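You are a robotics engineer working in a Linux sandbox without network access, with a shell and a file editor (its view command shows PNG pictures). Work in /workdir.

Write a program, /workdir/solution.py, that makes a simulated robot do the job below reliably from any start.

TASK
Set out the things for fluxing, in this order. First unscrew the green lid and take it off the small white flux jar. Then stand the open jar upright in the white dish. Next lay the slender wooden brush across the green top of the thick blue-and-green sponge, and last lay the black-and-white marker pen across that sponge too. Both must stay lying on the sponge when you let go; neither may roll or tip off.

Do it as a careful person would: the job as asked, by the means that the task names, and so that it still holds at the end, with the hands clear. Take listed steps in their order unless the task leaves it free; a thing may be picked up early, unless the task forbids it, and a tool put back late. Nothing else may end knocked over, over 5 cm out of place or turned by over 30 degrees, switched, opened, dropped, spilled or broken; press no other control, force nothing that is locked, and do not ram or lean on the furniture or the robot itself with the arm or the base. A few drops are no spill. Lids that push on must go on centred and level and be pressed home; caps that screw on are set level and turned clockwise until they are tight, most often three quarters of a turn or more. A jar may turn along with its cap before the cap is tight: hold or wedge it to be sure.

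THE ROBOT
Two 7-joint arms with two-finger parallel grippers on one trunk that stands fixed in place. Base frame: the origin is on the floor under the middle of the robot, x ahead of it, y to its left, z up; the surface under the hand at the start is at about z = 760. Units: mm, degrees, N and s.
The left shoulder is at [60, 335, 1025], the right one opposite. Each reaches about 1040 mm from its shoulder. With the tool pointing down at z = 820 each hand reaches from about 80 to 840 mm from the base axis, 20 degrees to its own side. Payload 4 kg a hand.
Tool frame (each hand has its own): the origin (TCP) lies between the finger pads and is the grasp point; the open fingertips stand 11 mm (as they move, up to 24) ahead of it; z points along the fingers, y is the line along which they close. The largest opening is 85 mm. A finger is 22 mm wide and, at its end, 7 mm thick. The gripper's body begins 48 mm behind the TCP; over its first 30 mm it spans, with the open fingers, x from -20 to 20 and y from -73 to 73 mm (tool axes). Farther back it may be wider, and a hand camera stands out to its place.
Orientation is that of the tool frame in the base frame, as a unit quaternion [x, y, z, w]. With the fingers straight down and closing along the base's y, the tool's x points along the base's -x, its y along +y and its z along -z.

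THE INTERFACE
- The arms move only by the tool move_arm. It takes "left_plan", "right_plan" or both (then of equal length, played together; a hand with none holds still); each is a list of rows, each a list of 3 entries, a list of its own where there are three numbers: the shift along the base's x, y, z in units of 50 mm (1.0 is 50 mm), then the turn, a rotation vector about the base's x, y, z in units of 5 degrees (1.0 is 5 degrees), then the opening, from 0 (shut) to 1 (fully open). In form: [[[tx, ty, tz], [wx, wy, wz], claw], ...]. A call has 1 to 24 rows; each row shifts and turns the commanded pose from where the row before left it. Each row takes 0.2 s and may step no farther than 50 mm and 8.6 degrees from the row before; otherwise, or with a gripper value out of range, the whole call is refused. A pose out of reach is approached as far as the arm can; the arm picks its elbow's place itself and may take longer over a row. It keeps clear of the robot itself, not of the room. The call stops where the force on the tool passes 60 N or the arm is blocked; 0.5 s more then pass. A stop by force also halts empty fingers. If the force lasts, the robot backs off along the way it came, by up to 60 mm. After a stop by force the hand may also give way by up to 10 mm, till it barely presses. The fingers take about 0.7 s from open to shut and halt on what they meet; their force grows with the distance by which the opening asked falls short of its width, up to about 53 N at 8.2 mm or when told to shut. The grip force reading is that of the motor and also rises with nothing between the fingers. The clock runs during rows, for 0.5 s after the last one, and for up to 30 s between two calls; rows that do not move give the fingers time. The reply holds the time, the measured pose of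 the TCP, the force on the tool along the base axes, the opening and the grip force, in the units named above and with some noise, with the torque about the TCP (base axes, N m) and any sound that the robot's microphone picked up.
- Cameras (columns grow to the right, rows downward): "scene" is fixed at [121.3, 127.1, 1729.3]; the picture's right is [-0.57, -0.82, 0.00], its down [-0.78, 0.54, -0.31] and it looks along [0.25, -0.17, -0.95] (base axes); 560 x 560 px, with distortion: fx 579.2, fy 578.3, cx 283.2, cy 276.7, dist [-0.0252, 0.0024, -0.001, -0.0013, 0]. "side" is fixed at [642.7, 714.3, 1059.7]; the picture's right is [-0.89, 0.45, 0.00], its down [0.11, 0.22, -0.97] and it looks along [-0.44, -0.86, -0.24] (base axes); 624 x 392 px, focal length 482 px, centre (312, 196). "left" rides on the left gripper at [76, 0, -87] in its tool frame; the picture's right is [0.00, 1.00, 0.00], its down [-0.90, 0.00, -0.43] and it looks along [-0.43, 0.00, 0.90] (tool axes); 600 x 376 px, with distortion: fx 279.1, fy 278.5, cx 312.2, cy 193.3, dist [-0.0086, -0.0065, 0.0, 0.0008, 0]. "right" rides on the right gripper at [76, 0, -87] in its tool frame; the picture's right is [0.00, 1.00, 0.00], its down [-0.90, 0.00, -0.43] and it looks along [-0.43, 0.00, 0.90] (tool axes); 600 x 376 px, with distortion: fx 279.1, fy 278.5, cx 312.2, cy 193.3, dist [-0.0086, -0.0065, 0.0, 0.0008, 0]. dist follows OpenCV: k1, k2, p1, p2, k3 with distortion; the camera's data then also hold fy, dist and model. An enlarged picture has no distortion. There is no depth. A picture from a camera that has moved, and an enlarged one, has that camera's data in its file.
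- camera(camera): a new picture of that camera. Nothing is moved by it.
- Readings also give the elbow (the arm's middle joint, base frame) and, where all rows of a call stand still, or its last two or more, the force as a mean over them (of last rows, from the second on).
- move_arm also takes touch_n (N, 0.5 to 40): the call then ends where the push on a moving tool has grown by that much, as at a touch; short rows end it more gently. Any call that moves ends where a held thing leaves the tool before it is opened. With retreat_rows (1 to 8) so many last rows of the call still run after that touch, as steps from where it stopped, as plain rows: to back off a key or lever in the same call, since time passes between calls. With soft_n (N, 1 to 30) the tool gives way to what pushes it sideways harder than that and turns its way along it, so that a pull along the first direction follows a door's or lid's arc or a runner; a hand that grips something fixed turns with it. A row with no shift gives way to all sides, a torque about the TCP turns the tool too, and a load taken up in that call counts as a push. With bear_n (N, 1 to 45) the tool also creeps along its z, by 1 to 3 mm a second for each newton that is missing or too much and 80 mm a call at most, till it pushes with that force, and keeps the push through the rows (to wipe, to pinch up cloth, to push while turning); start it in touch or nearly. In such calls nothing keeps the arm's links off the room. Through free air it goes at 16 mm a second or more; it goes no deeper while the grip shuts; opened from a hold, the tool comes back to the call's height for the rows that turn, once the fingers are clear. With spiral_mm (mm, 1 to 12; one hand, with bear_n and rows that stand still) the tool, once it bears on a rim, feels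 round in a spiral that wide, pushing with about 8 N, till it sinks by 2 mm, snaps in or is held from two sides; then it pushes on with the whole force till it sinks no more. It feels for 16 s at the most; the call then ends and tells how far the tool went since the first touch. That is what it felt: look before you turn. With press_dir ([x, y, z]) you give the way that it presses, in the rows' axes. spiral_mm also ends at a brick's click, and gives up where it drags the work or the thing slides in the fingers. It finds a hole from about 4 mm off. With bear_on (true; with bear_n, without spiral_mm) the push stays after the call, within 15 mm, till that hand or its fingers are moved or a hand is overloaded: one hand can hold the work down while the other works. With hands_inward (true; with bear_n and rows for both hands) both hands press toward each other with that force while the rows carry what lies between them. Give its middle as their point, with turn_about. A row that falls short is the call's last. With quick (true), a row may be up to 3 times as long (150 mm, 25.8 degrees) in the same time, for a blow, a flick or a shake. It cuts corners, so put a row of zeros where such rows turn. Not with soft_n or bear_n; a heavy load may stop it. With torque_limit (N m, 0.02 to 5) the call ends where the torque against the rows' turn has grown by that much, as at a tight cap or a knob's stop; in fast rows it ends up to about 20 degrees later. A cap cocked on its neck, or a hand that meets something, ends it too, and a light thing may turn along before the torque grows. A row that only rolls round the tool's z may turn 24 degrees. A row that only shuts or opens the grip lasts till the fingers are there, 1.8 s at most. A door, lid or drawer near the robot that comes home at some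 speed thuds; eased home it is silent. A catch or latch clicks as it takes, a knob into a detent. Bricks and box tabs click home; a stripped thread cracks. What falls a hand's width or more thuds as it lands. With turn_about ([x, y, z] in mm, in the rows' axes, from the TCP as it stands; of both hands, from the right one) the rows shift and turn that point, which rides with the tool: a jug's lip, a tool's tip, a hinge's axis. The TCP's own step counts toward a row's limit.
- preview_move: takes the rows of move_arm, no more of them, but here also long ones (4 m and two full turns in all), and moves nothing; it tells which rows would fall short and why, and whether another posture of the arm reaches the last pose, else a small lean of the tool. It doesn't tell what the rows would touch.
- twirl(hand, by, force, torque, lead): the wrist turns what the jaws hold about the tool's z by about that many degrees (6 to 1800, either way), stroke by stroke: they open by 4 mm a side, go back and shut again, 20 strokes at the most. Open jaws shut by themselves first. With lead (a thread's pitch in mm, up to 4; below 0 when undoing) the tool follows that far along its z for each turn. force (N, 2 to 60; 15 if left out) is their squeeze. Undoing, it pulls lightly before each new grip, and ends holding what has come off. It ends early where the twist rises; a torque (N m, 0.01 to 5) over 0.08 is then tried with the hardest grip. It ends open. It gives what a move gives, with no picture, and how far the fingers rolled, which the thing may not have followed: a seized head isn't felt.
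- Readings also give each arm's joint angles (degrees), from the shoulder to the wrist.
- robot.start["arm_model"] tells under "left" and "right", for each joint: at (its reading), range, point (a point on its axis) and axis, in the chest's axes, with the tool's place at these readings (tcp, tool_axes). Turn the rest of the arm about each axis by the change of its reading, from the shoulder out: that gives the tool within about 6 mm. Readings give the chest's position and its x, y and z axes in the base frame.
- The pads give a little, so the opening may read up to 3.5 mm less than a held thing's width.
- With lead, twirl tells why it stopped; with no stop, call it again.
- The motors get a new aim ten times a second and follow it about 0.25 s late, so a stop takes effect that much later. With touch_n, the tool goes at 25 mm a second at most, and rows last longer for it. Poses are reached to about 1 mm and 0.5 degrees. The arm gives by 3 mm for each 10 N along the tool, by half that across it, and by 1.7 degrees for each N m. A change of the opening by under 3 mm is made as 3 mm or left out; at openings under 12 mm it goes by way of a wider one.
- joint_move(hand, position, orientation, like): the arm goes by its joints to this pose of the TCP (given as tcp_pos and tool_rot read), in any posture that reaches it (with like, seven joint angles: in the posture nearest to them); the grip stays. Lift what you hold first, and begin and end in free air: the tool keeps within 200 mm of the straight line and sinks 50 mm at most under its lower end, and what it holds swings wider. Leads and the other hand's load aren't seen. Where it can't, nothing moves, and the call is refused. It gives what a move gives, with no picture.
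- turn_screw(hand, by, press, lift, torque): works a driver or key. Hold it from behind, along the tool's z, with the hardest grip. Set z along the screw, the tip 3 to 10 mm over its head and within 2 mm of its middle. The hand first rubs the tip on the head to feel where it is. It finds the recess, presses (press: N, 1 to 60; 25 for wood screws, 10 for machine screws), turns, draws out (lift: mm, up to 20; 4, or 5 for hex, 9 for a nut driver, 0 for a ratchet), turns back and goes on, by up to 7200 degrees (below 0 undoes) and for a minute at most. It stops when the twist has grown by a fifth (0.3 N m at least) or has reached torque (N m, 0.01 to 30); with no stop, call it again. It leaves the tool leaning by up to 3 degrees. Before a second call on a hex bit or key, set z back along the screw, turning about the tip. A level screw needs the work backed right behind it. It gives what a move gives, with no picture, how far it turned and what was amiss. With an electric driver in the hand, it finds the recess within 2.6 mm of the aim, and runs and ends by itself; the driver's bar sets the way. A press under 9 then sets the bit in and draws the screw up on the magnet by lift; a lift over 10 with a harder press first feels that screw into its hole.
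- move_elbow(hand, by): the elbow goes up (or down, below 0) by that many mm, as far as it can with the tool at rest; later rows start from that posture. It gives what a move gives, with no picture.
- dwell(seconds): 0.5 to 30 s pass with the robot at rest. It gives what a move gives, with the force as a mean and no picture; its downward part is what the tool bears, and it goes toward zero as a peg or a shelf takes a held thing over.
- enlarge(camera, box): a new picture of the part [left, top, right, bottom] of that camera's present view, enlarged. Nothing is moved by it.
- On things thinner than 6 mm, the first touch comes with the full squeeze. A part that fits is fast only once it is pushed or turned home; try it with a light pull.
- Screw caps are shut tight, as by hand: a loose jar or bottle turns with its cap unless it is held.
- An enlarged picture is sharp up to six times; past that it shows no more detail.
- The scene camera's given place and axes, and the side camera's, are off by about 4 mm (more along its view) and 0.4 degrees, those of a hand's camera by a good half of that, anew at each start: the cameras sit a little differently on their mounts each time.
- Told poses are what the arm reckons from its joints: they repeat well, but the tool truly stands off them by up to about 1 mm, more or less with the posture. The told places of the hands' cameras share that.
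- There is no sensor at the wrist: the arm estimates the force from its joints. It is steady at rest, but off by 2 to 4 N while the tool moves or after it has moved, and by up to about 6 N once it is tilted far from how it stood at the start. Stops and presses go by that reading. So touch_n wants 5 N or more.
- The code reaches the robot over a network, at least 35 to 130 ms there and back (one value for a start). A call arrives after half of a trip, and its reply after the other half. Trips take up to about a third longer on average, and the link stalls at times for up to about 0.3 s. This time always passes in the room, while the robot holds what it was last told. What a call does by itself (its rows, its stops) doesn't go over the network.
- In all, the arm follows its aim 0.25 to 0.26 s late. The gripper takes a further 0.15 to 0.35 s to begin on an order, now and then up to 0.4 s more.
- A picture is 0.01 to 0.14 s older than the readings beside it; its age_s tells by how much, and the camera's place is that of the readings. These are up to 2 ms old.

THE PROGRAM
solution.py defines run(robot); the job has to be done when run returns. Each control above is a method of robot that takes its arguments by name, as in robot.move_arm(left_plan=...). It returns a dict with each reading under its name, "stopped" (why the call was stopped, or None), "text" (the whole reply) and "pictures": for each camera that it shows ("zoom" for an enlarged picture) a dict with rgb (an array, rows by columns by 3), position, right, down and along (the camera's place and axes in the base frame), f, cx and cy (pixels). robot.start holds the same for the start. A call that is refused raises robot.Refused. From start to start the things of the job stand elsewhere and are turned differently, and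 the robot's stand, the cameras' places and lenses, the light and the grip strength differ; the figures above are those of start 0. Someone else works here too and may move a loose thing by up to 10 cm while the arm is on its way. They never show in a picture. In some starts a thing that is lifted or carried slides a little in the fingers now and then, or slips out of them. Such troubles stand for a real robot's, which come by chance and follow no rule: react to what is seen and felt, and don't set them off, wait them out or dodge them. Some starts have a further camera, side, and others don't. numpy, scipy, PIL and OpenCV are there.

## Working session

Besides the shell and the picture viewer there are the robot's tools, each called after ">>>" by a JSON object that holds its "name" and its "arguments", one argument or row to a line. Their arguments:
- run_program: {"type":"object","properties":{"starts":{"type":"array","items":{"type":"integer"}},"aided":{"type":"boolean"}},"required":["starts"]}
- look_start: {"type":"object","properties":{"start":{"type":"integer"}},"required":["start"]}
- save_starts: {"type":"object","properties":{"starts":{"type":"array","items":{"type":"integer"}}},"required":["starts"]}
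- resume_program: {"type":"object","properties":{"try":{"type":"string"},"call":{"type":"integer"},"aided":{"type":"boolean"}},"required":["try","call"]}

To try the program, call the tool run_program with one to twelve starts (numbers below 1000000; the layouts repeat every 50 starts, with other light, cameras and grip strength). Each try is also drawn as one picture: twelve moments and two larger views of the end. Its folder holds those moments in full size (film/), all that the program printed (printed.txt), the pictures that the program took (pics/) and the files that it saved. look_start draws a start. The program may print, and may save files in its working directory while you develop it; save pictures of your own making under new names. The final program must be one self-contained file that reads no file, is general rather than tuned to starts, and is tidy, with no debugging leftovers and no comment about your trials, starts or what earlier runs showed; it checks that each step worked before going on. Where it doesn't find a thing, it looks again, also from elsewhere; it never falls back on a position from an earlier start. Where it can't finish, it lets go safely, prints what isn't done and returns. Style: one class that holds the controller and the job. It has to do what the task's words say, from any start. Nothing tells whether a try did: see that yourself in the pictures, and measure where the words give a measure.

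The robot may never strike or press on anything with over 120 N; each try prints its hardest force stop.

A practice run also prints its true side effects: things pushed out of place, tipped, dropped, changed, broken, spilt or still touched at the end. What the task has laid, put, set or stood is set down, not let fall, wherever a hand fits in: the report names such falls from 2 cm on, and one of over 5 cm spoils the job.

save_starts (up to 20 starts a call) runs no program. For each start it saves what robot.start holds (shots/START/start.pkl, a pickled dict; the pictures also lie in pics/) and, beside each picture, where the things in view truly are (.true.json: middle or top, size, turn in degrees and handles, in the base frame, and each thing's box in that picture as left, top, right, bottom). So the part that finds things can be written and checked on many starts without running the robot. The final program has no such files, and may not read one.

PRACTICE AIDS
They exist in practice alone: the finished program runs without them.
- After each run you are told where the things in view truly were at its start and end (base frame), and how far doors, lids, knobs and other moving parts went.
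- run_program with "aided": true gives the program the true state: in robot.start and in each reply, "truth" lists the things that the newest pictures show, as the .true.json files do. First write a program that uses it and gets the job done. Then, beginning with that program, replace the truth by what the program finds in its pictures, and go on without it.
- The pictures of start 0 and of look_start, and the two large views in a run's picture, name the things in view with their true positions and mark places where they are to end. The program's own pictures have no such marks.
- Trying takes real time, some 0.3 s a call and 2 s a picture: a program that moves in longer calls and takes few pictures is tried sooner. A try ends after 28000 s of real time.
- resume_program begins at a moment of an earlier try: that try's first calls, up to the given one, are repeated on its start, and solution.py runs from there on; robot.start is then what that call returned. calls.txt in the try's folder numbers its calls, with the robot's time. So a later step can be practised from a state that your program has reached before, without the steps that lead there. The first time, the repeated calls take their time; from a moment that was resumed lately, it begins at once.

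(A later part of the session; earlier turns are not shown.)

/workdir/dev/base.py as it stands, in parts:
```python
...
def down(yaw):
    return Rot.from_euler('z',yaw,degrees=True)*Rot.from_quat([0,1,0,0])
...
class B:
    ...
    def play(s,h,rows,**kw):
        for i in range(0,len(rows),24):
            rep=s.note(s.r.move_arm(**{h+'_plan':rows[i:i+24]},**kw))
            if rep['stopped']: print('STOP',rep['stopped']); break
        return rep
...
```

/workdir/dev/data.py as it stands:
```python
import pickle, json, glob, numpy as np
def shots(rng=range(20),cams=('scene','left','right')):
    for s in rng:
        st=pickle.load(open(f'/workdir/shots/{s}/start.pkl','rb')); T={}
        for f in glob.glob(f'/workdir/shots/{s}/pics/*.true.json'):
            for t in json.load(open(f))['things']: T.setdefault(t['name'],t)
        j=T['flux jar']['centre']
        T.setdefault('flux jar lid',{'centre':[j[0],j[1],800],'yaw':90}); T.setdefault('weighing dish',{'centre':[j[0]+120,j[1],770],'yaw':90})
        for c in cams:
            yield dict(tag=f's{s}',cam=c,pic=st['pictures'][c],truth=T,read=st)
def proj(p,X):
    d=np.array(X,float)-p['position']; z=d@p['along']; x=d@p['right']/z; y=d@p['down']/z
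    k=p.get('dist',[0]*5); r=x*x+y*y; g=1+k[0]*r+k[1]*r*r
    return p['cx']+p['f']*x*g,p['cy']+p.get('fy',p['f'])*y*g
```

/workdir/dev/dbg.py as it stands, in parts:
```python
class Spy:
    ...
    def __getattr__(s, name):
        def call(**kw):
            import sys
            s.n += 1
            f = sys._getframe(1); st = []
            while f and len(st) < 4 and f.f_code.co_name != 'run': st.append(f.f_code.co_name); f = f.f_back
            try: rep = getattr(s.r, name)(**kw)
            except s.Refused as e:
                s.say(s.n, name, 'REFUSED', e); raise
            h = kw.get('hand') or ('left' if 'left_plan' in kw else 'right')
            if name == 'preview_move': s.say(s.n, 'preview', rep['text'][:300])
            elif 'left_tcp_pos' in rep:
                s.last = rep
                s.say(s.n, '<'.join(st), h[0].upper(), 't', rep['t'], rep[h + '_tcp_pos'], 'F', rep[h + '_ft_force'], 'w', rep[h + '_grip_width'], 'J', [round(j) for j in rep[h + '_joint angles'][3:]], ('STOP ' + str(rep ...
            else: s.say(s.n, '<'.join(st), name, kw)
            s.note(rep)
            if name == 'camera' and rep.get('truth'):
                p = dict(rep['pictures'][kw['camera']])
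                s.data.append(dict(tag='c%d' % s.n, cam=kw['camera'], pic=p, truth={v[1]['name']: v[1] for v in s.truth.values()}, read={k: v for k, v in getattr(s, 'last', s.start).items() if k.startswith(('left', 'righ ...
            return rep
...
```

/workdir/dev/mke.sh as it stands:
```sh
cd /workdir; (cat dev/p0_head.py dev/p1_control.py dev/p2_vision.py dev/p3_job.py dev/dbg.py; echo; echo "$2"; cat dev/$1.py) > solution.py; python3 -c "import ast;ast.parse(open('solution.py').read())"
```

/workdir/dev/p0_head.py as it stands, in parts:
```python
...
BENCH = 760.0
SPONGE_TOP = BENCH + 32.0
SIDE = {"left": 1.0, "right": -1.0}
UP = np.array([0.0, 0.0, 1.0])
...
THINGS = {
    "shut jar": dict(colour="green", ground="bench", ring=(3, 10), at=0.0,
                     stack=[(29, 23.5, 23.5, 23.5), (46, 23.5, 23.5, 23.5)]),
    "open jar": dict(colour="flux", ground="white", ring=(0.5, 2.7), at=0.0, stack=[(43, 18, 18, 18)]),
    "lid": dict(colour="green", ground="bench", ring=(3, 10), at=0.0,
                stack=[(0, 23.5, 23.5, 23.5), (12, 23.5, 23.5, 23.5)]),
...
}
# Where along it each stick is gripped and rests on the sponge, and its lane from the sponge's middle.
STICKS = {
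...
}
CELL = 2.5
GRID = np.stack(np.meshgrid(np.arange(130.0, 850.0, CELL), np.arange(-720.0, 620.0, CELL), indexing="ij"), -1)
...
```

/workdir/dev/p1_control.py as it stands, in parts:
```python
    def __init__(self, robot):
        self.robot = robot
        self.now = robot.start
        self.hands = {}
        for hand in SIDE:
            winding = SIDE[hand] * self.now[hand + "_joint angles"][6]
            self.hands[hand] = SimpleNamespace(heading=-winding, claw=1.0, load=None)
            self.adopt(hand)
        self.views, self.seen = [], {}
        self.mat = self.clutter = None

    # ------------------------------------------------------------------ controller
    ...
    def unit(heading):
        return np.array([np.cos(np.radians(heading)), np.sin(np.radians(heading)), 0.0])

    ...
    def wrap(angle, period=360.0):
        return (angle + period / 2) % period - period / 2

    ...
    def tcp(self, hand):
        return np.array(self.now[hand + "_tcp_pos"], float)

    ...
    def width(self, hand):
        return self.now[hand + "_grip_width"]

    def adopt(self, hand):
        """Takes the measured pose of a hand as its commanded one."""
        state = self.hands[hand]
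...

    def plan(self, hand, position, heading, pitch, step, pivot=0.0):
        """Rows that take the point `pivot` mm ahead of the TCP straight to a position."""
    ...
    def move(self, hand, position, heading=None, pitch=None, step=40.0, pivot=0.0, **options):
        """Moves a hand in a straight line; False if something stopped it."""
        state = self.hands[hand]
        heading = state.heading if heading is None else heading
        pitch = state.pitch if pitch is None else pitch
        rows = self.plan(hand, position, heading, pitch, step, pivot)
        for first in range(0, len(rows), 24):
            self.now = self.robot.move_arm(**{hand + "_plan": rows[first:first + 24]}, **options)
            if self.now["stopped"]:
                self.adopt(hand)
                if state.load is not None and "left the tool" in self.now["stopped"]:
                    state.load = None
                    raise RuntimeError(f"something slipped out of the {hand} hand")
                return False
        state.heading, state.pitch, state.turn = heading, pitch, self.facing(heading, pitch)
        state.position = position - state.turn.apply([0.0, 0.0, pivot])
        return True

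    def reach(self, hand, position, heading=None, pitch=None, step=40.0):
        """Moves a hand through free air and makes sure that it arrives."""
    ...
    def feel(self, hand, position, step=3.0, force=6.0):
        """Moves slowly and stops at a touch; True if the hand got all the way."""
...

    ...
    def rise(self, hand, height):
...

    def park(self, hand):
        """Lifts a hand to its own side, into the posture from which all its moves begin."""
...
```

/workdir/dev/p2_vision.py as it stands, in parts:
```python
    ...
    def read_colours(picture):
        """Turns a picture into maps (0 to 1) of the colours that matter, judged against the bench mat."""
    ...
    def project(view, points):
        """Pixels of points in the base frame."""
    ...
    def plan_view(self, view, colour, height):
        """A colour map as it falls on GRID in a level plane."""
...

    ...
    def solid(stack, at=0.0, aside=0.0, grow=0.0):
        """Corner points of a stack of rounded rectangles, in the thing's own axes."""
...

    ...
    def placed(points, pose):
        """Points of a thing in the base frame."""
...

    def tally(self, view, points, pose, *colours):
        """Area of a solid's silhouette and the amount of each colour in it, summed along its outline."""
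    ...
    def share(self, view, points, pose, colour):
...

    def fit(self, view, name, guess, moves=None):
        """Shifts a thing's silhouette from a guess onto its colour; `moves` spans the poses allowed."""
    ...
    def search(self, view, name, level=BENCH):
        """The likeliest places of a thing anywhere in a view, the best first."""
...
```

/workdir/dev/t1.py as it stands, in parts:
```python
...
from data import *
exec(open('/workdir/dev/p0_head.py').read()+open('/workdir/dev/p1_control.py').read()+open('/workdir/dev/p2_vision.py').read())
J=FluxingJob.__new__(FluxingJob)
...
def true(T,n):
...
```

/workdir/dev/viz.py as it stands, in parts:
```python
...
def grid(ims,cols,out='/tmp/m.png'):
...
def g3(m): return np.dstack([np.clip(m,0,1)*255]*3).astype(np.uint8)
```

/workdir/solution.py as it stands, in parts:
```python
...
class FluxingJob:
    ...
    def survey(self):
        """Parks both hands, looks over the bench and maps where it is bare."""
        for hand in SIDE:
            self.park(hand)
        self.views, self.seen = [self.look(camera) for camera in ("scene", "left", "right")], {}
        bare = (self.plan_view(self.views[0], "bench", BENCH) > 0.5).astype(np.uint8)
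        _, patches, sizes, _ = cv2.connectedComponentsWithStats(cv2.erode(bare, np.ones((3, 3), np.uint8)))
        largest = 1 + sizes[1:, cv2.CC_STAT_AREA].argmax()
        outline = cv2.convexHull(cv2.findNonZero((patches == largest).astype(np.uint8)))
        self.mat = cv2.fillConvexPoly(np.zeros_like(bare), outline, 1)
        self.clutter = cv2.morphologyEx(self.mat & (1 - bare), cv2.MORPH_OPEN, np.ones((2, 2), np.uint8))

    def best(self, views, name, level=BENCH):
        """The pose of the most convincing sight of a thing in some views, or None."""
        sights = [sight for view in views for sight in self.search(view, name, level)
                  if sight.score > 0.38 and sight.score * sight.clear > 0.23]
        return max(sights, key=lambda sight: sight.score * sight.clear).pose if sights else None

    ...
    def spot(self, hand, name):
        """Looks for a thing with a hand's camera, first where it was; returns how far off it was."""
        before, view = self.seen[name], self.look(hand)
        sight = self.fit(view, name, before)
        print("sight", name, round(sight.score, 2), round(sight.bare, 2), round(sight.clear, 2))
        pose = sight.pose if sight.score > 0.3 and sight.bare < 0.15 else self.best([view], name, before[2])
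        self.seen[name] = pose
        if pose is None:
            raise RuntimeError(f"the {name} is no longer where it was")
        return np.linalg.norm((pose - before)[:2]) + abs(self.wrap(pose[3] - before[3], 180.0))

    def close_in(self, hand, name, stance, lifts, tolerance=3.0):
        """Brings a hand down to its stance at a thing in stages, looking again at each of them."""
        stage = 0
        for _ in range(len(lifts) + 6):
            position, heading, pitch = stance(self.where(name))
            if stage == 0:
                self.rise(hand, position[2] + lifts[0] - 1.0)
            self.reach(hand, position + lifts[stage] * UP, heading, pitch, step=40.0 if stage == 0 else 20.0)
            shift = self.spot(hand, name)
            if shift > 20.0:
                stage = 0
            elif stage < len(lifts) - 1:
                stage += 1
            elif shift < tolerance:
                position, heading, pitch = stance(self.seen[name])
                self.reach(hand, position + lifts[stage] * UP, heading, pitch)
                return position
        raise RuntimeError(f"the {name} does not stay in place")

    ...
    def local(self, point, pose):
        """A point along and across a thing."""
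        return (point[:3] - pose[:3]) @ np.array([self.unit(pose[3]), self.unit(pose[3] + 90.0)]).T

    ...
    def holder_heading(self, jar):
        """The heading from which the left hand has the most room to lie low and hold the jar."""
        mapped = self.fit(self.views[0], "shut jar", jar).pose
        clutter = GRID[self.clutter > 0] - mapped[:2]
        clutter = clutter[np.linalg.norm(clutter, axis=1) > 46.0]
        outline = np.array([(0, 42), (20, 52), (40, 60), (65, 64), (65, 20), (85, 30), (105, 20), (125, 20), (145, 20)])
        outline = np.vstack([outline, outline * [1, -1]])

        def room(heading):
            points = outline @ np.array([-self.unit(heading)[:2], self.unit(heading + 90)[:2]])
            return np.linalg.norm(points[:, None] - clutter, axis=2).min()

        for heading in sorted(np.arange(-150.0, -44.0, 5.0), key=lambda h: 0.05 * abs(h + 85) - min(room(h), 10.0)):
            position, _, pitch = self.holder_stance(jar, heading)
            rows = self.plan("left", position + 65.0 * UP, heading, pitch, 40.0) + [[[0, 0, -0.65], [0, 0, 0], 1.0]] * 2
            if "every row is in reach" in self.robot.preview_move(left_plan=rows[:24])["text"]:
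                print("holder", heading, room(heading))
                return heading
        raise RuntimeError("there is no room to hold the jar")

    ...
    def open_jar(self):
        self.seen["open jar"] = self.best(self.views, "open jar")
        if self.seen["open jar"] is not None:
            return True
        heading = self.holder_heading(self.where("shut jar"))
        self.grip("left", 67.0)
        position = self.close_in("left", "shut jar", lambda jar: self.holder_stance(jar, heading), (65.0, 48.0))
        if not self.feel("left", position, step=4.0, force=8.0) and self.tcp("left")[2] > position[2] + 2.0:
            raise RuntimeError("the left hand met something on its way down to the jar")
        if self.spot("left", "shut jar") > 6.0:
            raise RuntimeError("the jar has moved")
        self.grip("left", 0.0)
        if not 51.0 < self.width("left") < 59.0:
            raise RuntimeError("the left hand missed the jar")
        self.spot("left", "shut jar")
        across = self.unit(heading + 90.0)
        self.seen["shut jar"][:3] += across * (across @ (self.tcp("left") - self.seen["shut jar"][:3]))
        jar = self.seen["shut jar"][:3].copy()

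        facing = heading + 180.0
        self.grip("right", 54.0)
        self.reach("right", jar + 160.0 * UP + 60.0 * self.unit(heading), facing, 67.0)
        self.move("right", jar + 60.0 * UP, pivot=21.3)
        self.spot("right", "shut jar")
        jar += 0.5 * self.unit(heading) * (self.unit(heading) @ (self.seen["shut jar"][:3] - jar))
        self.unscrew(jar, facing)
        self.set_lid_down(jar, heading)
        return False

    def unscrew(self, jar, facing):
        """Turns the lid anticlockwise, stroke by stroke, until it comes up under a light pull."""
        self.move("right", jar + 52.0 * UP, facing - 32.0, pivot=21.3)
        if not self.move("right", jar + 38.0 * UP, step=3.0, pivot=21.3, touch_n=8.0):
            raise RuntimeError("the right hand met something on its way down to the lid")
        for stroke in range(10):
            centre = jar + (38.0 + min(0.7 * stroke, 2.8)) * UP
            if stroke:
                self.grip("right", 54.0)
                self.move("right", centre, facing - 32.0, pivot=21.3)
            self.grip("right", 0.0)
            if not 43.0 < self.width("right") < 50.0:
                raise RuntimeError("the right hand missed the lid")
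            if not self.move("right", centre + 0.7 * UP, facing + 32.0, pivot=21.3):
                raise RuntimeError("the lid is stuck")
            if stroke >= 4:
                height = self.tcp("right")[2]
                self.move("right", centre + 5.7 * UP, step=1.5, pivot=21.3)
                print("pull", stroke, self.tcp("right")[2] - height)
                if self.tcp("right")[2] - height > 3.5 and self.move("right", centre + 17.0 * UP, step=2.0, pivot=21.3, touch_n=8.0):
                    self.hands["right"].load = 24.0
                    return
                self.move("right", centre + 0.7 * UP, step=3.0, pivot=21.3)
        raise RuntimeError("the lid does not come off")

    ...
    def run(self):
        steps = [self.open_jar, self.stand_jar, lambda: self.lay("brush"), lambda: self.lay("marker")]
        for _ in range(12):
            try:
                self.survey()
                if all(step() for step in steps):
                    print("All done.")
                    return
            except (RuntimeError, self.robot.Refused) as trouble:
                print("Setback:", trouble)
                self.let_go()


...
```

```bash
cd /workdir/dev; grep -h "PRINT holder" ../runs/01[124]*/log.txt | awk '{printf "%s/%.0f ", $3,$4}'; echo; cat > t5.py <<'E'
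from t1 import *
for d in shots(cams=('scene',)):
    T=d['truth']; c,yaw=true(T,'sponge'); out=[]
    for k,t in T.items():
        if k in('flux jar','flux jar lid','weighing dish','white weighing dish','flux brush','marker pen','bench sponge') or 'centre' not in t: continue
        p=np.array(t['centre']); loc=(p[:2]-c)@np.array([J.unit(yaw)[:2],J.unit(yaw+90)[:2]]).T
        if np.linalg.norm(loc)<190: out.append((k,loc.round().tolist(),p[2],t.get('size')))
    print(d['tag'],c,round(yaw),out)
print({k:t.get('size') for k,t in T.items()})
E
python3 t5.py
```

```text
-85.0/17 -85.0/17 -95.0/8 -90.0/11 -90.0/11 -85.0/12 -90.0/8 -90.0/7 -85.0/17 -85.0/14 -85.0/13 -80.0/15 -85.0/16 -85.0/13 -85.0/13 -85.0/16 -85.0/13 -80.0/16 -90.0/7 -90.0/9 -95.0/8 
s0 [ 352. -337.] -47 []
s1 [ 314. -113.] -53 []
s2 [ 390. -418.] 67 []
s3 [ 327. -240.] -76 []
s4 [ 528. -184.] -3 []
s5 [ 434. -344.] -68 []
s6 [ 396. -198.] 3 []
s7 [ 467. -143.] 59 []
s8 [ 404. -446.] -40 []
s9 [ 502. -283.] 22 []
s10 [370. -25.] 76 []
s11 [ 618. -316.] -63 [('inspection stamp', [-36.0, 139.0], np.float64(788.0), [42.0, 24.0, 56.0])]
s12 [ 353. -356.] -10 []
s13 [ 523. -454.] 77 []
s14 [ 496. -394.] -78 []
s15 [ 361. -103.] -25 []
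s16 [ 544. -360.] 86 [('clean filter cassette', [22.0, -180.0], np.float64(766.0), [124.0, 12.0, 160.0])]
s17 [ 534. -148.] -35 []
s18 [ 450. -239.] 40 []
s19 [ 341. -146.] -13 []
{'flux jar': [56.0, 56.0, 43.0], 'white weighing dish': [136.0, 90.0], 'flux brush': [150.0, 12.0, 18.0], 'bench sponge': None, 'marker pen': [135.0, 20.0, 18.0], 'inspection stamp': [42.0, 24.0, 56.0], 'clean filter cassette': [124.0, 12.0, 160.0], 'flux jar lid': [47.0, 47.0, 12.0], 'batch card': [90.0, 60.0, 0.0], 'weighing dish': [150.0, 105.0, 20.0], 'potentiometer shaft': None, 'bagged potentiometer': [14.0, 14.0, 17.0], 'wired potentiometer': [14.0, 14.0, 17.0]}
```

View /workdir/runs/014_start11/film.png

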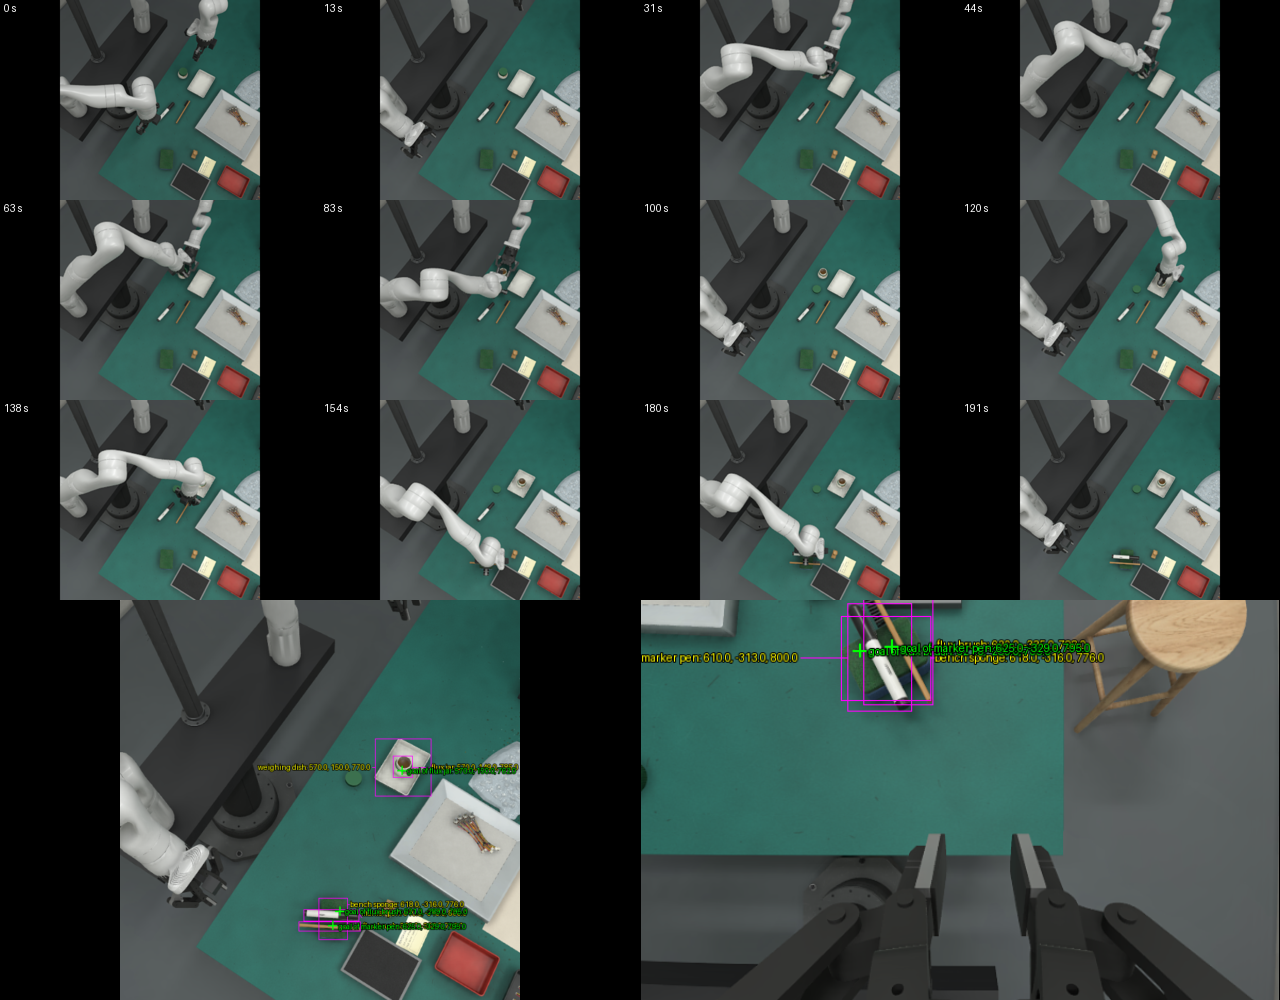

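```bash
cd /workdir/dev; mkdir -p old1; cp p?_*.py old1/
python3 - <<'E'
s=open('p0_head.py').read()
a=s.index('# Where along it each stick'); b=s.index('CELL = 2.5')
s=s[:a]+'''# Each thing's support, the height at which it rests there, and how far from its middle it may be.
GOALS = {
    "open jar": dict(support="dish", height=4.0, bounds=(42.0, 21.0)),
    "brush": dict(support="sponge", height=32.0, bounds=(38.0, 22.0)),
    "marker": dict(support="sponge", height=32.0, bounds=(38.0, 22.0)),
}
# Each stick's width in the fingers (least, usual, most), and the places along it to grip and to rest on.
STICKS = {
    "brush": dict(widths=(3.0, 7.0, 15.0), grip=8.0, rest=8.0),
    "marker": dict(widths=(12.0, 17.0, 22.0), grip=3.0, rest=8.0),
}
VANTAGES = [(420.0, 180.0), (420.0, -150.0), (620.0, 100.0), (620.0, -300.0), (450.0, -450.0), (500.0, 400.0)]
ROUNDS = 20
'''+s[b:]
s=s.replace('SPONGE_TOP = BENCH + 32.0\n','')
open('p0_head.py','w').write(s)
s=open('p1_control.py').read()
s=s.replace('''        self.mat = self.clutter = None
''','''        self.mat = self.clutter = self.overview = None
''')
s=s.replace('''                if state.load is not None and "left the tool" in self.now["stopped"]:
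                    state.load = None
                    raise RuntimeError(f"something slipped out of the {hand} hand")
                return False
''','''            if "left the tool" in (self.now["stopped"] or "") or (state.load and self.width(hand) < 2.0):
                self.adopt(hand)
                raise RuntimeError(f"something slipped out of the {hand} hand")
            if self.now["stopped"]:
                return False
''').replace('''            if self.now["stopped"]:
                self.adopt(hand)
            if "left''','''            if "left''').replace('''            if self.now["stopped"]:
                return False
''','''            if self.now["stopped"]:
                self.adopt(hand)
                return False
''')
open('p1_control.py','w').write(s)
E
cat > p3_job.py <<'E'

    # ------------------------------------------------------------------ finding things

    def look(self, camera):
        return self.read_colours(self.robot.camera(camera=camera)["pictures"][camera])

    def survey(self):
        """Parks both hands, looks over the bench and maps where it is bare."""
        for hand in SIDE:
            self.park(hand)
        self.views, self.seen = [self.look(camera) for camera in ("scene", "left", "right")], {}
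        self.overview = self.views[0]
        bare = (self.plan_view(self.overview, "bench", BENCH) > 0.5).astype(np.uint8)
        count, patches, sizes, _ = cv2.connectedComponentsWithStats(cv2.erode(bare, np.ones((3, 3), np.uint8)))
        if count < 2:
            raise RuntimeError("the bench is not to be seen")
        largest = 1 + sizes[1:, cv2.CC_STAT_AREA].argmax()
        outline = cv2.convexHull(cv2.findNonZero((patches == largest).astype(np.uint8)))
        self.mat = cv2.fillConvexPoly(np.zeros_like(bare), outline, 1)
        self.clutter = cv2.morphologyEx(self.mat & (1 - bare), cv2.MORPH_OPEN, np.ones((2, 2), np.uint8))

    def peer(self, point):
        """Adds a view from the nearer hand, held above a point."""
        hand = "left" if point[1] > 50.0 else "right"
        self.move(hand, np.array([point[0], point[1], BENCH + 180.0]), 0.0, 90.0)
        self.views.append(self.look(hand))
        self.park(hand)

    def best(self, views, name, level=BENCH):
        """The pose of the most convincing sight of a thing in some views, or None."""
        sights = [sight for view in views for sight in self.search(view, name, level)
                  if sight.score > 0.38 and sight.score * sight.clear > 0.23]
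        return max(sights, key=lambda sight: sight.score * sight.clear).pose if sights else None

    def find(self, *names):
        """Searches for a thing in any of its guises, from elsewhere too if need be; returns the guise seen."""
        for vantage in [None] + VANTAGES:
            if vantage:
                self.peer(vantage)
            for name in names:
                pose = self.best(self.views[-1:] if vantage else self.views, name)
                if pose is not None:
                    self.seen[name] = pose
                    return name
        raise RuntimeError(f"the {names[0]} is not to be seen")

    def where(self, name):
        if name not in self.seen:
            self.find(name)
        return self.seen[name]

    def spot(self, view, name):
        """Finds a thing again in a new view, first where it was; returns how far off it was."""
        before = self.seen.pop(name)
        sight = self.fit(view, name, before)
        pose = sight.pose if sight.score > 0.3 and sight.bare < 0.15 else self.best([view], name, before[2])
        if pose is None:
            raise RuntimeError(f"the {name} is no longer where it was")
        self.seen[name] = pose
        return np.linalg.norm((pose - before)[:2]) + abs(self.wrap(pose[3] - before[3], 180.0))

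    def local(self, point, pose):
        """A point along and across a thing."""
        return (point[:3] - pose[:3]) @ np.array([self.unit(pose[3]), self.unit(pose[3] + 90.0)]).T

    def resting(self, name):
        """Where on its support a thing lies, as the newest view that shows it there has it, or None."""
        goal = GOALS[name]
        for view in reversed(self.views):
            support = self.fit(view, goal["support"], self.where(goal["support"]))
            if support.score < 0.3:
                continue
            for sight in self.search(view, name, BENCH + goal["height"]):
                middle = sight.pose[:3] + (STICKS[name]["rest"] * self.unit(sight.pose[3]) if name in STICKS else 0.0)
                place = self.local(middle, support.pose)
                if sight.score > 0.4 and all(abs(place) < goal["bounds"]):
                    self.seen[name] = sight.pose
                    return place
        return None

    def in_place(self, name):
        """Whether a thing is on its support; takes a closer look before saying that it is not."""
        if self.resting(name) is not None:
            return True
        self.peer(self.where(GOALS[name]["support"]))
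        return self.resting(name) is not None

    def bare_spot(self, near, radius, allowed=True):
        """A spot on the bench with a radius of room around it, as near to a point as may be."""
        room = cv2.distanceTransform(self.mat & (1 - self.clutter), cv2.DIST_L2, 5) * CELL
        cost = np.linalg.norm(GRID - near[:2], axis=2) + 8.0 * np.maximum(radius - room, 0.0)
        cell = np.unravel_index(np.where(allowed, cost, np.inf).argmin(), cost.shape)
        return np.array([*GRID[cell], BENCH])

    # ------------------------------------------------------------------ picking up and setting down

    def handy(self, hand, pose, heading):
        """Of the two headings that grip alike, the nearer one, unless it leaves the wrist little play."""
        outward = np.degrees(np.arctan2(pose[1] - SIDE[hand] * 335.0, pose[0] - 60.0))
        nearer = heading + 180.0 * np.round((self.hands[hand].heading - heading) / 180.0)
        return nearer if abs(nearer - outward) < 100.0 else outward + self.wrap(heading - outward, 180.0)

    def close_in(self, hand, name, stance, lifts, tolerance=3.0):
        """Brings a hand down over its stance at a thing in stages, looking again at each of them.

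        `stance` gives the hand's position, heading and pitch for a pose of the thing.
        """
        stage = 0
        for _ in range(len(lifts) + 6):
            position, heading, pitch = stance(self.where(name))
            if stage == 0:
                self.rise(hand, position[2] + lifts[0] - 1.0)
            self.reach(hand, position + lifts[stage] * UP, heading, pitch, step=20.0 if stage else 35.0)
            view = self.look(hand)
            shift = self.spot(view, name)
            if stage == 0:
                self.overview = view
            if shift > 20.0:
                stage = 0
            elif stage < len(lifts) - 1:
                stage += 1
            elif shift < tolerance:
                position, heading, pitch = stance(self.seen[name])
                self.reach(hand, position + lifts[stage] * UP, heading, pitch)
                return position
        raise RuntimeError(f"the {name} does not stay in place")

    def pick(self, hand, name, stance, lifts, widths):
        """Grips a thing from above, and notes as the load how high the TCP is over its underside."""
        self.grip(hand, widths[1] + 22.0)
        self.lower(hand, self.close_in(hand, name, stance, lifts))
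        self.grip(hand, 0.0)
        if not widths[0] < self.width(hand) < widths[2]:
            raise RuntimeError(f"the {hand} hand missed the {name}")
        self.hands[hand].load = self.tcp(hand)[2] - self.seen[name][2]

    def lower(self, hand, position):
        """Goes down by feel; a touch well short of the aim is tested once more."""
        if not self.feel(hand, position) and self.tcp(hand)[2] > position[2] + 8.0:
            self.feel(hand, position)

    def release(self, hand):
        self.grip(hand, max(self.width(hand) + 12.0, 15.0))
        self.hands[hand].load = None

    def deliver(self, hand, support, stance, lift):
        """Carries the load over its support and sets it down there."""
        self.lower(hand, self.close_in(hand, support, stance, (lift,), 4.0))
        if self.spot(self.look(hand), support) > 15.0:
            raise RuntimeError(f"the {support} has moved")
        self.release(hand)

    def put_down(self, hand, spot):
        """Carries the load clear of its neighbours to a spot on the bench and sets it down there."""
        position = spot + self.hands[hand].load * UP
        self.rise(hand, position[2] + 50.0)
        self.reach(hand, position + 50.0 * UP, step=20.0)
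        self.move(hand, position + 20.0 * UP, step=15.0)
        self.lower(hand, position - 4.0 * UP)
        self.release(hand)

    def let_go(self):
        """Sets down what a hand still carries, and opens the fingers that are shut."""
        for hand in ("right", "left"):
            state = self.hands[hand]
            if state.load:
                self.grip(hand, 0.0)
                if self.width(hand) > 2.0:
                    self.put_down(hand, self.bare_spot(self.tcp(hand), 90.0))
            if state.claw == 0.0:
                self.release(hand)

    # ------------------------------------------------------------------ the jar

    def pick_jar(self, name):
        self.pick("left", name, lambda jar: (jar[:3] + 54.0 * UP, 0.0, 90.0), (80.0, 18.0), (37.0, 44.0, 58.0))

    def holder_stance(self, jar, heading):
        return jar[:3] - 11.0 * self.unit(heading) + 19.0 * UP, heading, 23.0

    def holder_heading(self):
        """The heading from which the left hand has room to lie low and hold the jar, or None."""
        jar = self.where("shut jar")
        clutter = GRID[self.clutter > 0] - self.fit(self.views[0], "shut jar", jar).pose[:2]
        clutter = clutter[np.linalg.norm(clutter, axis=1) > 46.0]
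        outline = np.vstack([HOLDER_OUTLINE, HOLDER_OUTLINE * [1, -1]])

        def room(heading):
            points = outline @ np.array([-self.unit(heading)[:2], self.unit(heading + 90.0)[:2]])
            return np.linalg.norm(points[:, None] - clutter, axis=2).min(initial=10.0)

        headings = [heading for heading in np.arange(-150.0, -44.0, 5.0) if room(heading) > 2.5]
        for heading in sorted(headings, key=lambda heading: 0.05 * abs(heading + 85.0) - room(heading)):
            position, _, pitch = self.holder_stance(jar, heading)
            rows = self.plan("left", position + 65.0 * UP, heading, pitch, 40.0) + [[[0, 0, -0.65], [0, 0, 0], 1.0]] * 2
            if "every row is in reach" in self.robot.preview_move(left_plan=rows[:24])["text"]:
                return heading
        return None

    def hold_jar(self, heading):
        """Clamps the jar's body in the left hand; returns where the jar then stands."""
        planned = self.where("shut jar")
        self.grip("left", 67.0)
        position = self.close_in("left", "shut jar", lambda jar: self.holder_stance(jar, heading), (65.0, 48.0))
        if np.linalg.norm((self.seen["shut jar"] - planned)[:2]) > 25.0:
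            raise RuntimeError("the jar has moved")
        if not self.feel("left", position, step=4.0, force=8.0) and self.tcp("left")[2] > position[2] + 2.0:
            raise RuntimeError("the left hand met something on its way down to the jar")
        if self.spot(self.look("left"), "shut jar") > 6.0:
            raise RuntimeError("the jar has moved")
        self.grip("left", 0.0)
        if not 51.0 < self.width("left") < 59.0:
            raise RuntimeError("the left hand missed the jar")
        self.spot(self.look("left"), "shut jar")
        jar, across = self.seen["shut jar"][:3], self.unit(heading + 90.0)
        return jar + across * (across @ (self.tcp("left") - jar))

    def unscrew(self, jar, facing):
        """Turns the lid anticlockwise, stroke by stroke, until it comes up under a light pull."""
        def twist(height, turn, **options):
            return self.move("right", jar + height * UP, facing + turn, pivot=LID_PIVOT, **options)

        twist(52.0, -32.0)
        if not twist(38.0, -32.0, step=3.0, touch_n=8.0):
            raise RuntimeError("the right hand met something on its way down to the lid")
        for stroke in range(10):
            height = 38.0 + min(0.7 * stroke, 2.8)
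            if stroke:
                self.grip("right", 54.0)
                twist(height, -32.0)
            self.grip("right", 0.0)
            if not 43.0 < self.width("right") < 50.0:
                raise RuntimeError("the right hand missed the lid")
            if not twist(height + 0.7, 32.0):
                raise RuntimeError("the lid is stuck")
            if stroke >= 4:
                before = self.tcp("right")[2]
                twist(height + 5.7, 32.0, step=1.5)
                if self.tcp("right")[2] - before > 3.5 and twist(height + 17.0, 32.0, step=2.0, touch_n=8.0):
                    self.hands["right"].load = 25.0
                    return
                twist(height + 0.7, 32.0, step=3.0)
        raise RuntimeError("the lid does not come off")

    def open_jar(self):
        """Holds the jar with the left hand, unscrews the lid with the right and lays it on the bench."""
        if self.is_open():
            return
        heading = self.holder_heading()
        if heading is None:
            self.pick_jar("shut jar")
            self.put_down("left", self.bare_spot(np.array([350.0, 280.0]), 90.0))
            raise RuntimeError("there was no room to hold the jar")
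        jar, ahead = self.hold_jar(heading), self.unit(heading)
        self.grip("right", 54.0)
        self.reach("right", jar + 160.0 * UP + 60.0 * ahead, heading + 180.0, 67.0)
        self.move("right", jar + 60.0 * UP, pivot=LID_PIVOT)
        self.spot(self.look("right"), "shut jar")
        jar += 0.5 * ahead * (ahead @ (self.seen["shut jar"][:3] - jar))
        self.unscrew(jar, heading + 180.0)
        self.put_down("right", self.bare_spot(jar + 105.0 * ahead, 60.0, (GRID - jar[:2]) @ ahead[:2] > 85.0))
        self.release("left")

    def is_open(self):
        return self.find("open jar", "shut jar") == "open jar"

    def stand_jar(self):
        self.resting("open jar")
        self.pick_jar("open jar")
        load = self.hands["left"].load
        self.deliver("left", "dish", lambda dish: (dish[:3] + load * UP, 0.0, 90.0), 30.0)

    # ------------------------------------------------------------------ the brush and the marker

    def finger_room(self, name, pose):
        """For places along a stick, how clear the ground is where the fingers would come down."""
        ground, aside = "bench" if pose[2] == BENCH else "either", STICKS[name]["widths"][1] / 2 + 15.0
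        return {at: min(self.share(self.overview, self.solid([(0, 13, 7, 1)], at, side * aside), pose, ground)
                        for side in (-1, 1)) for at in STICKS[name]["grip"] + np.arange(-60.0, 49.0, 12.0)}

    def pick_stick(self, name):
        """Grips a stick as near its middle as there is room; returns where, and whether it lay clear."""
        def grip_at(pose):
            room = self.finger_room(name, pose)
            return max(room, key=lambda at: min(room[at], 0.8) - 0.004 * abs(at - STICKS[name]["grip"]))

        def stance(pose):
            return self.placed(np.array([grip_at(pose), 0.0, 27.0]), pose), self.handy("right", pose, pose[3]), 90.0

        self.resting(name)
        self.pick("right", name, stance, (100.0, 22.0), STICKS[name]["widths"])
        return grip_at(self.seen[name]), min(self.finger_room(name, self.seen[name]).values()) > 0.4

    def lay(self, name):
        """Lays a stick across the sponge, beside the other one or leaving room for it."""
        grip, clear = self.pick_stick(name)
        if not clear and self.seen[name][2] == BENCH:
            self.put_down("right", self.bare_spot(self.tcp("right"), 100.0))
            self.survey()
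            grip, _ = self.pick_stick(name)
        state, sponge = self.hands["right"], self.where("sponge")
        taken = self.resting("marker" if name == "brush" else "brush")
        if taken is None:
            lane = np.copysign(20.0, -self.local(self.seen[name], sponge)[0])
        else:
            lane = taken[0] / 2 - np.copysign(26.0, taken[0])
        ahead = (grip - STICKS[name]["rest"]) * np.cos(np.radians(self.seen[name][3] - state.heading))

        def stance(pose):
            heading = self.handy("right", pose, pose[3] + 90.0)
            along = self.unit(sponge[3] + self.wrap(pose[3] - sponge[3], 180.0))
            height = GOALS[name]["height"] + state.load - 1.0
            return pose[:3] + lane * along + ahead * self.unit(heading) + height * UP, heading, 90.0

        self.deliver("right", "sponge", stance, 32.0)

    # ------------------------------------------------------------------ the job

    def run(self):
        """Works through the steps in order; each round goes back to the first one that does not hold."""
        steps = [
            ("take the lid off the jar", self.open_jar, self.is_open),
            ("stand the jar in the dish", self.stand_jar, lambda: self.in_place("open jar")),
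            ("lay the brush on the sponge", lambda: self.lay("brush"), lambda: self.in_place("brush")),
            ("lay the marker on the sponge", lambda: self.lay("marker"), lambda: self.in_place("marker")),
        ]
        done = 0
        for rounds_left in range(ROUNDS, -1, -1):
            try:
                self.let_go()
                self.survey()
                done = next((index for index in range(done) if not steps[index][2]()), done)
                if done == len(steps):
                    print("All done.")
                    return
                if rounds_left:
                    steps[done][1]()
                    done += 1
            except (RuntimeError, self.robot.Refused) as trouble:
                print("Setback:", trouble)
        print("Not done or not confirmed:", "; ".join(title for title, _, _ in steps[min(done, len(steps) - 1):]))
E
python3 - <<'E'
s=open('/workdir/dev/p0_head.py').read()
s=s.replace('''VANTAGES =''','''# The low-lying outline of the hand that holds the jar: distance back from the jar, and half width.
HOLDER_OUTLINE = np.array([(0, 42), (20, 52), (40, 60), (65, 64), (65, 20), (85, 30), (105, 20), (125, 20), (145, 20)])
LID_PIVOT = 21.3
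VANTAGES =''')
open('/workdir/dev/p0_head.py','w').write(s)
E
sed -n '/def move/,/return True/p' p1_control.py
```

```text
    def move(self, hand, position, heading=None, pitch=None, step=40.0, pivot=0.0, **options):
        """Moves a hand in a straight line; False if something stopped it."""
        state = self.hands[hand]
        heading = state.heading if heading is None else heading
        pitch = state.pitch if pitch is None else pitch
        rows = self.plan(hand, position, heading, pitch, step, pivot)
        for first in range(0, len(rows), 24):
            self.now = self.robot.move_arm(**{hand + "_plan": rows[first:first + 24]}, **options)
            if "left the tool" in (self.now["stopped"] or "") or (state.load and self.width(hand) < 2.0):
                self.adopt(hand)
                raise RuntimeError(f"something slipped out of the {hand} hand")
            if self.now["stopped"]:
                self.adopt(hand)
                return False
        state.heading, state.pitch, state.turn = heading, pitch, self.facing(heading, pitch)
        state.position = position - state.turn.apply([0.0, 0.0, pivot])
        return True
```

```bash
cd /workdir/dev; cat > t6.py <<'E'
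from viz import *
import glob
A=[];B=[]
body=J.solid([(0,28,28,28),(29,28,28,28)])
D=list(shots())
for r in ['014_start11','014_start12','014_start13','014_start15','014_start18','012_start4','012_start7']:
    D+=[d for d in load(r).values()]
for d in D:
    T=d['truth']
    if 'flux jar lid' not in T: continue
    lid=np.array(T['flux jar lid']['centre']); 
    if 775<lid[2] and abs(lid[2]-800)>1.5: continue
    v=J.read_colours(d['pic'])
    for s in J.search(v,'shut jar'):
        if s.score>0.38 and s.score*s.clear>0.23:
            w=J.share(v,body,s.pose,'white'); e=np.linalg.norm(s.pose[:2]-lid[:2])
            (A if lid[2]>790 and e<20 else B).append((round(w,2),d['tag'],d['cam'],round(e),round(s.score,2)))
print(len(A),sorted(A)[:12]); print(np.percentile([a[0] for a in A],[10,50,90])); print(len(B),sorted(B)[-8:])
E
python3 t6.py | sed 's/np.float64//g'
```

```text
86 [((0.0), 'c14', 'left', 0, (0.92)), ((0.0), 'c14', 'left', 1, (0.92)), ((0.0), 'c14', 'left', 2, (0.9)), ((0.0), 'c14', 'left', 2, (0.92)), ((0.0), 'c14', 'left', 2, (0.94)), ((0.0), 'c14', 'left', 3, (0.94)), ((0.0), 'c14', 'left', 4, (0.93)), ((0.0), 'c16', 'left', 1, (0.93)), ((0.0), 'c16', 'left', 1, (0.94)), ((0.0), 'c16', 'left', 2, (0.93)), ((0.0), 'c16', 'left', 2, (0.95)), ((0.0), 'c16', 'left', 3, (0.92))]
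[0.   0.07 0.16]
124 [((0.03), 'c53', 'left', 25, (0.69)), ((0.03), 'c53', 'left', 36, (0.65)), ((0.03), 'c57', 'left', 12, (0.56)), ((0.07), 'c107', 'scene', 9, (0.9)), ((0.07), 'c134', 'scene', 9, (0.9)), ((0.07), 'c80', 'scene', 9, (0.9)), ((0.08), 'c52', 'scene', 9, (0.9)), ((0.18), 'c132', 'right', 242, (0.51))]
```

```bash
cd /workdir/dev; sed -i "s/s.pose,'white')/s.pose,'bench')/; s/sorted(A)\[:12\]/sorted(A)[-12:]/; s/sorted(B)\[-8:\]/sorted(B)[:14]/" t6.py; python3 t6.py | sed 's/np.float64//g'; cat > t7.py <<'E'
from viz import *
D=load('014_start12'); ims=[]
for k in sorted(D)[:9]:
    d=D[k]; v=J.read_colours(d['pic']); c=J.project(v,np.array([350,250,781.])).astype(int)
    r=30 if d['cam']=='scene' else 90
    if not(0<c[0]<600 and 0<c[1]<560): continue
    f=lambda m: cv2.resize(cv2.getRectSubPix(m,(2*r,2*r),(float(c[0]),float(c[1]))),(200,200),interpolation=cv2.INTER_NEAREST)
    ims.append(np.vstack([f(d['pic']['rgb']),f(g3(v.maps['bench']))]))
grid(ims,8)
E
python3 t7.py
```

```text
86 [((0.05), 'c14', 'left', 3, (0.94)), ((0.05), 'c16', 'left', 3, (0.92)), ((0.05), 'c4', 'left', 4, (0.52)), ((0.05), 'c4', 'left', 4, (0.96)), ((0.05), 's12', 'left', 4, (0.57)), ((0.06), 'c14', 'left', 0, (0.92)), ((0.06), 'c14', 'left', 1, (0.92)), ((0.06), 'c14', 'left', 2, (0.92)), ((0.06), 's7', 'left', 5, (0.81)), ((0.07), 'c14', 'left', 2, (0.9)), ((0.11), 's3', 'scene', 2, (0.8)), ((0.13), 's19', 'left', 7, (0.46))]
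[0.01 0.03 0.05]
124 [((0.01), 's6', 'right', 451, (0.68)), ((0.02), 'c109', 'right', 261, (0.62)), ((0.02), 'c109', 'right', 261, (0.62)), ((0.02), 's10', 'right', 168, (0.66)), ((0.03), 'c95', 'right', 491, (0.73)), ((0.04), 'c92', 'right', 380, (0.76)), ((0.04), 'c92', 'right', 394, (0.72)), ((0.06), 'c100', 'right', 247, (0.71)), ((0.06), 'c100', 'right', 247, (0.71)), ((0.06), 'c124', 'right', 526, (0.57)), ((0.06), 'c124', 'right', 526, (0.57)), ((0.06), 'c97', 'right', 266, (0.71)), ((0.06), 'c97', 'right', 266, (0.71)), ((0.07), 'c99', 'right', 383, (0.64))]
```

View /tmp/m.png

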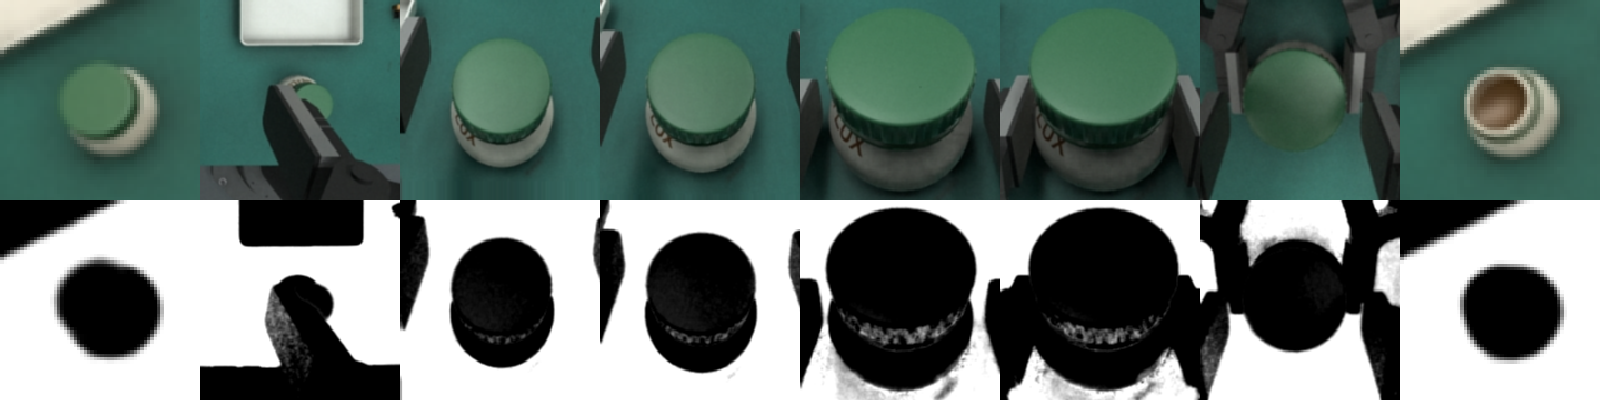

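```bash
cd /workdir/dev; python3 - <<'E'
s=open('t6.py').read()
s=s.replace("w=J.share(v,body,s.pose,'bench');","st=THINGS['shut jar']['stack']; a,c=J.tally(v,J.solid(st+[(0,28,28,28),(29,28,28,28)]),s.pose,'either')-J.tally(v,J.solid(st),s.pose,'either'); w=c/max(a,1e-6);")
s=s.replace("sorted(B)[:14]","sorted(B)[:24]")
open('t6.py','w').write(s)
E
python3 t6.py | sed 's/np.float64//g; s/[()]//g'
```

```text
86 [0.36, 'c20', 'right', 3, 0.91, 0.36, 's17', 'left', 5, 0.95, 0.37, 'c20', 'right', 5, 0.95, 0.38, 's13', 'left', 2, 0.95, 0.4, 's18', 'left', 2, 0.96, 0.4, 's5', 'left', 1, 0.97, 0.43, 's9', 'scene', 8, 0.94, 0.45, 's11', 'left', 3, 0.97, 0.53, 'c20', 'right', 0, 0.93, 0.56, 's3', 'scene', 2, 0.8, 1.01, 's12', 'left', 4, 0.57, 1.13, 's19', 'left', 7, 0.46]
[0.14  0.19  0.375]
124 [0.28, 'c116', 'right', 262, 0.76, 0.35, 'c95', 'right', 491, 0.73, 0.37, 'c109', 'right', 261, 0.62, 0.37, 'c109', 'right', 261, 0.62, 0.37, 'c124', 'right', 526, 0.57, 0.38, 'c124', 'right', 526, 0.57, 0.39, 'c92', 'right', 394, 0.72, 0.4, 'c127', 'right', 528, 0.54, 0.4, 'c127', 'right', 528, 0.54, 0.41, 'c112', 'right', 251, 0.78, 0.41, 'c80', 'right', 245, 0.8, 0.42, 'c92', 'right', 380, 0.76, 0.47, 'c132', 'right', 242, 0.51, 0.47, 'c99', 'right', 397, 0.61, 0.47, 'c99', 'right', 397, 0.61, 0.48, 'c102', 'right', 487, 0.61, 0.48, 'c102', 'right', 487, 0.61, 0.51, 'c102', 'right', 245, 0.65, 0.51, 'c102', 'right', 245, 0.65, 0.52, 'c100', 'right', 247, 0.71, 0.52, 'c100', 'right', 247, 0.71, 0.52, 'c99', 'right', 383, 0.64, 0.52, 'c99', 'right', 383, 0.64, 0.59, 'c104', 'right', 267, 0.58]
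```

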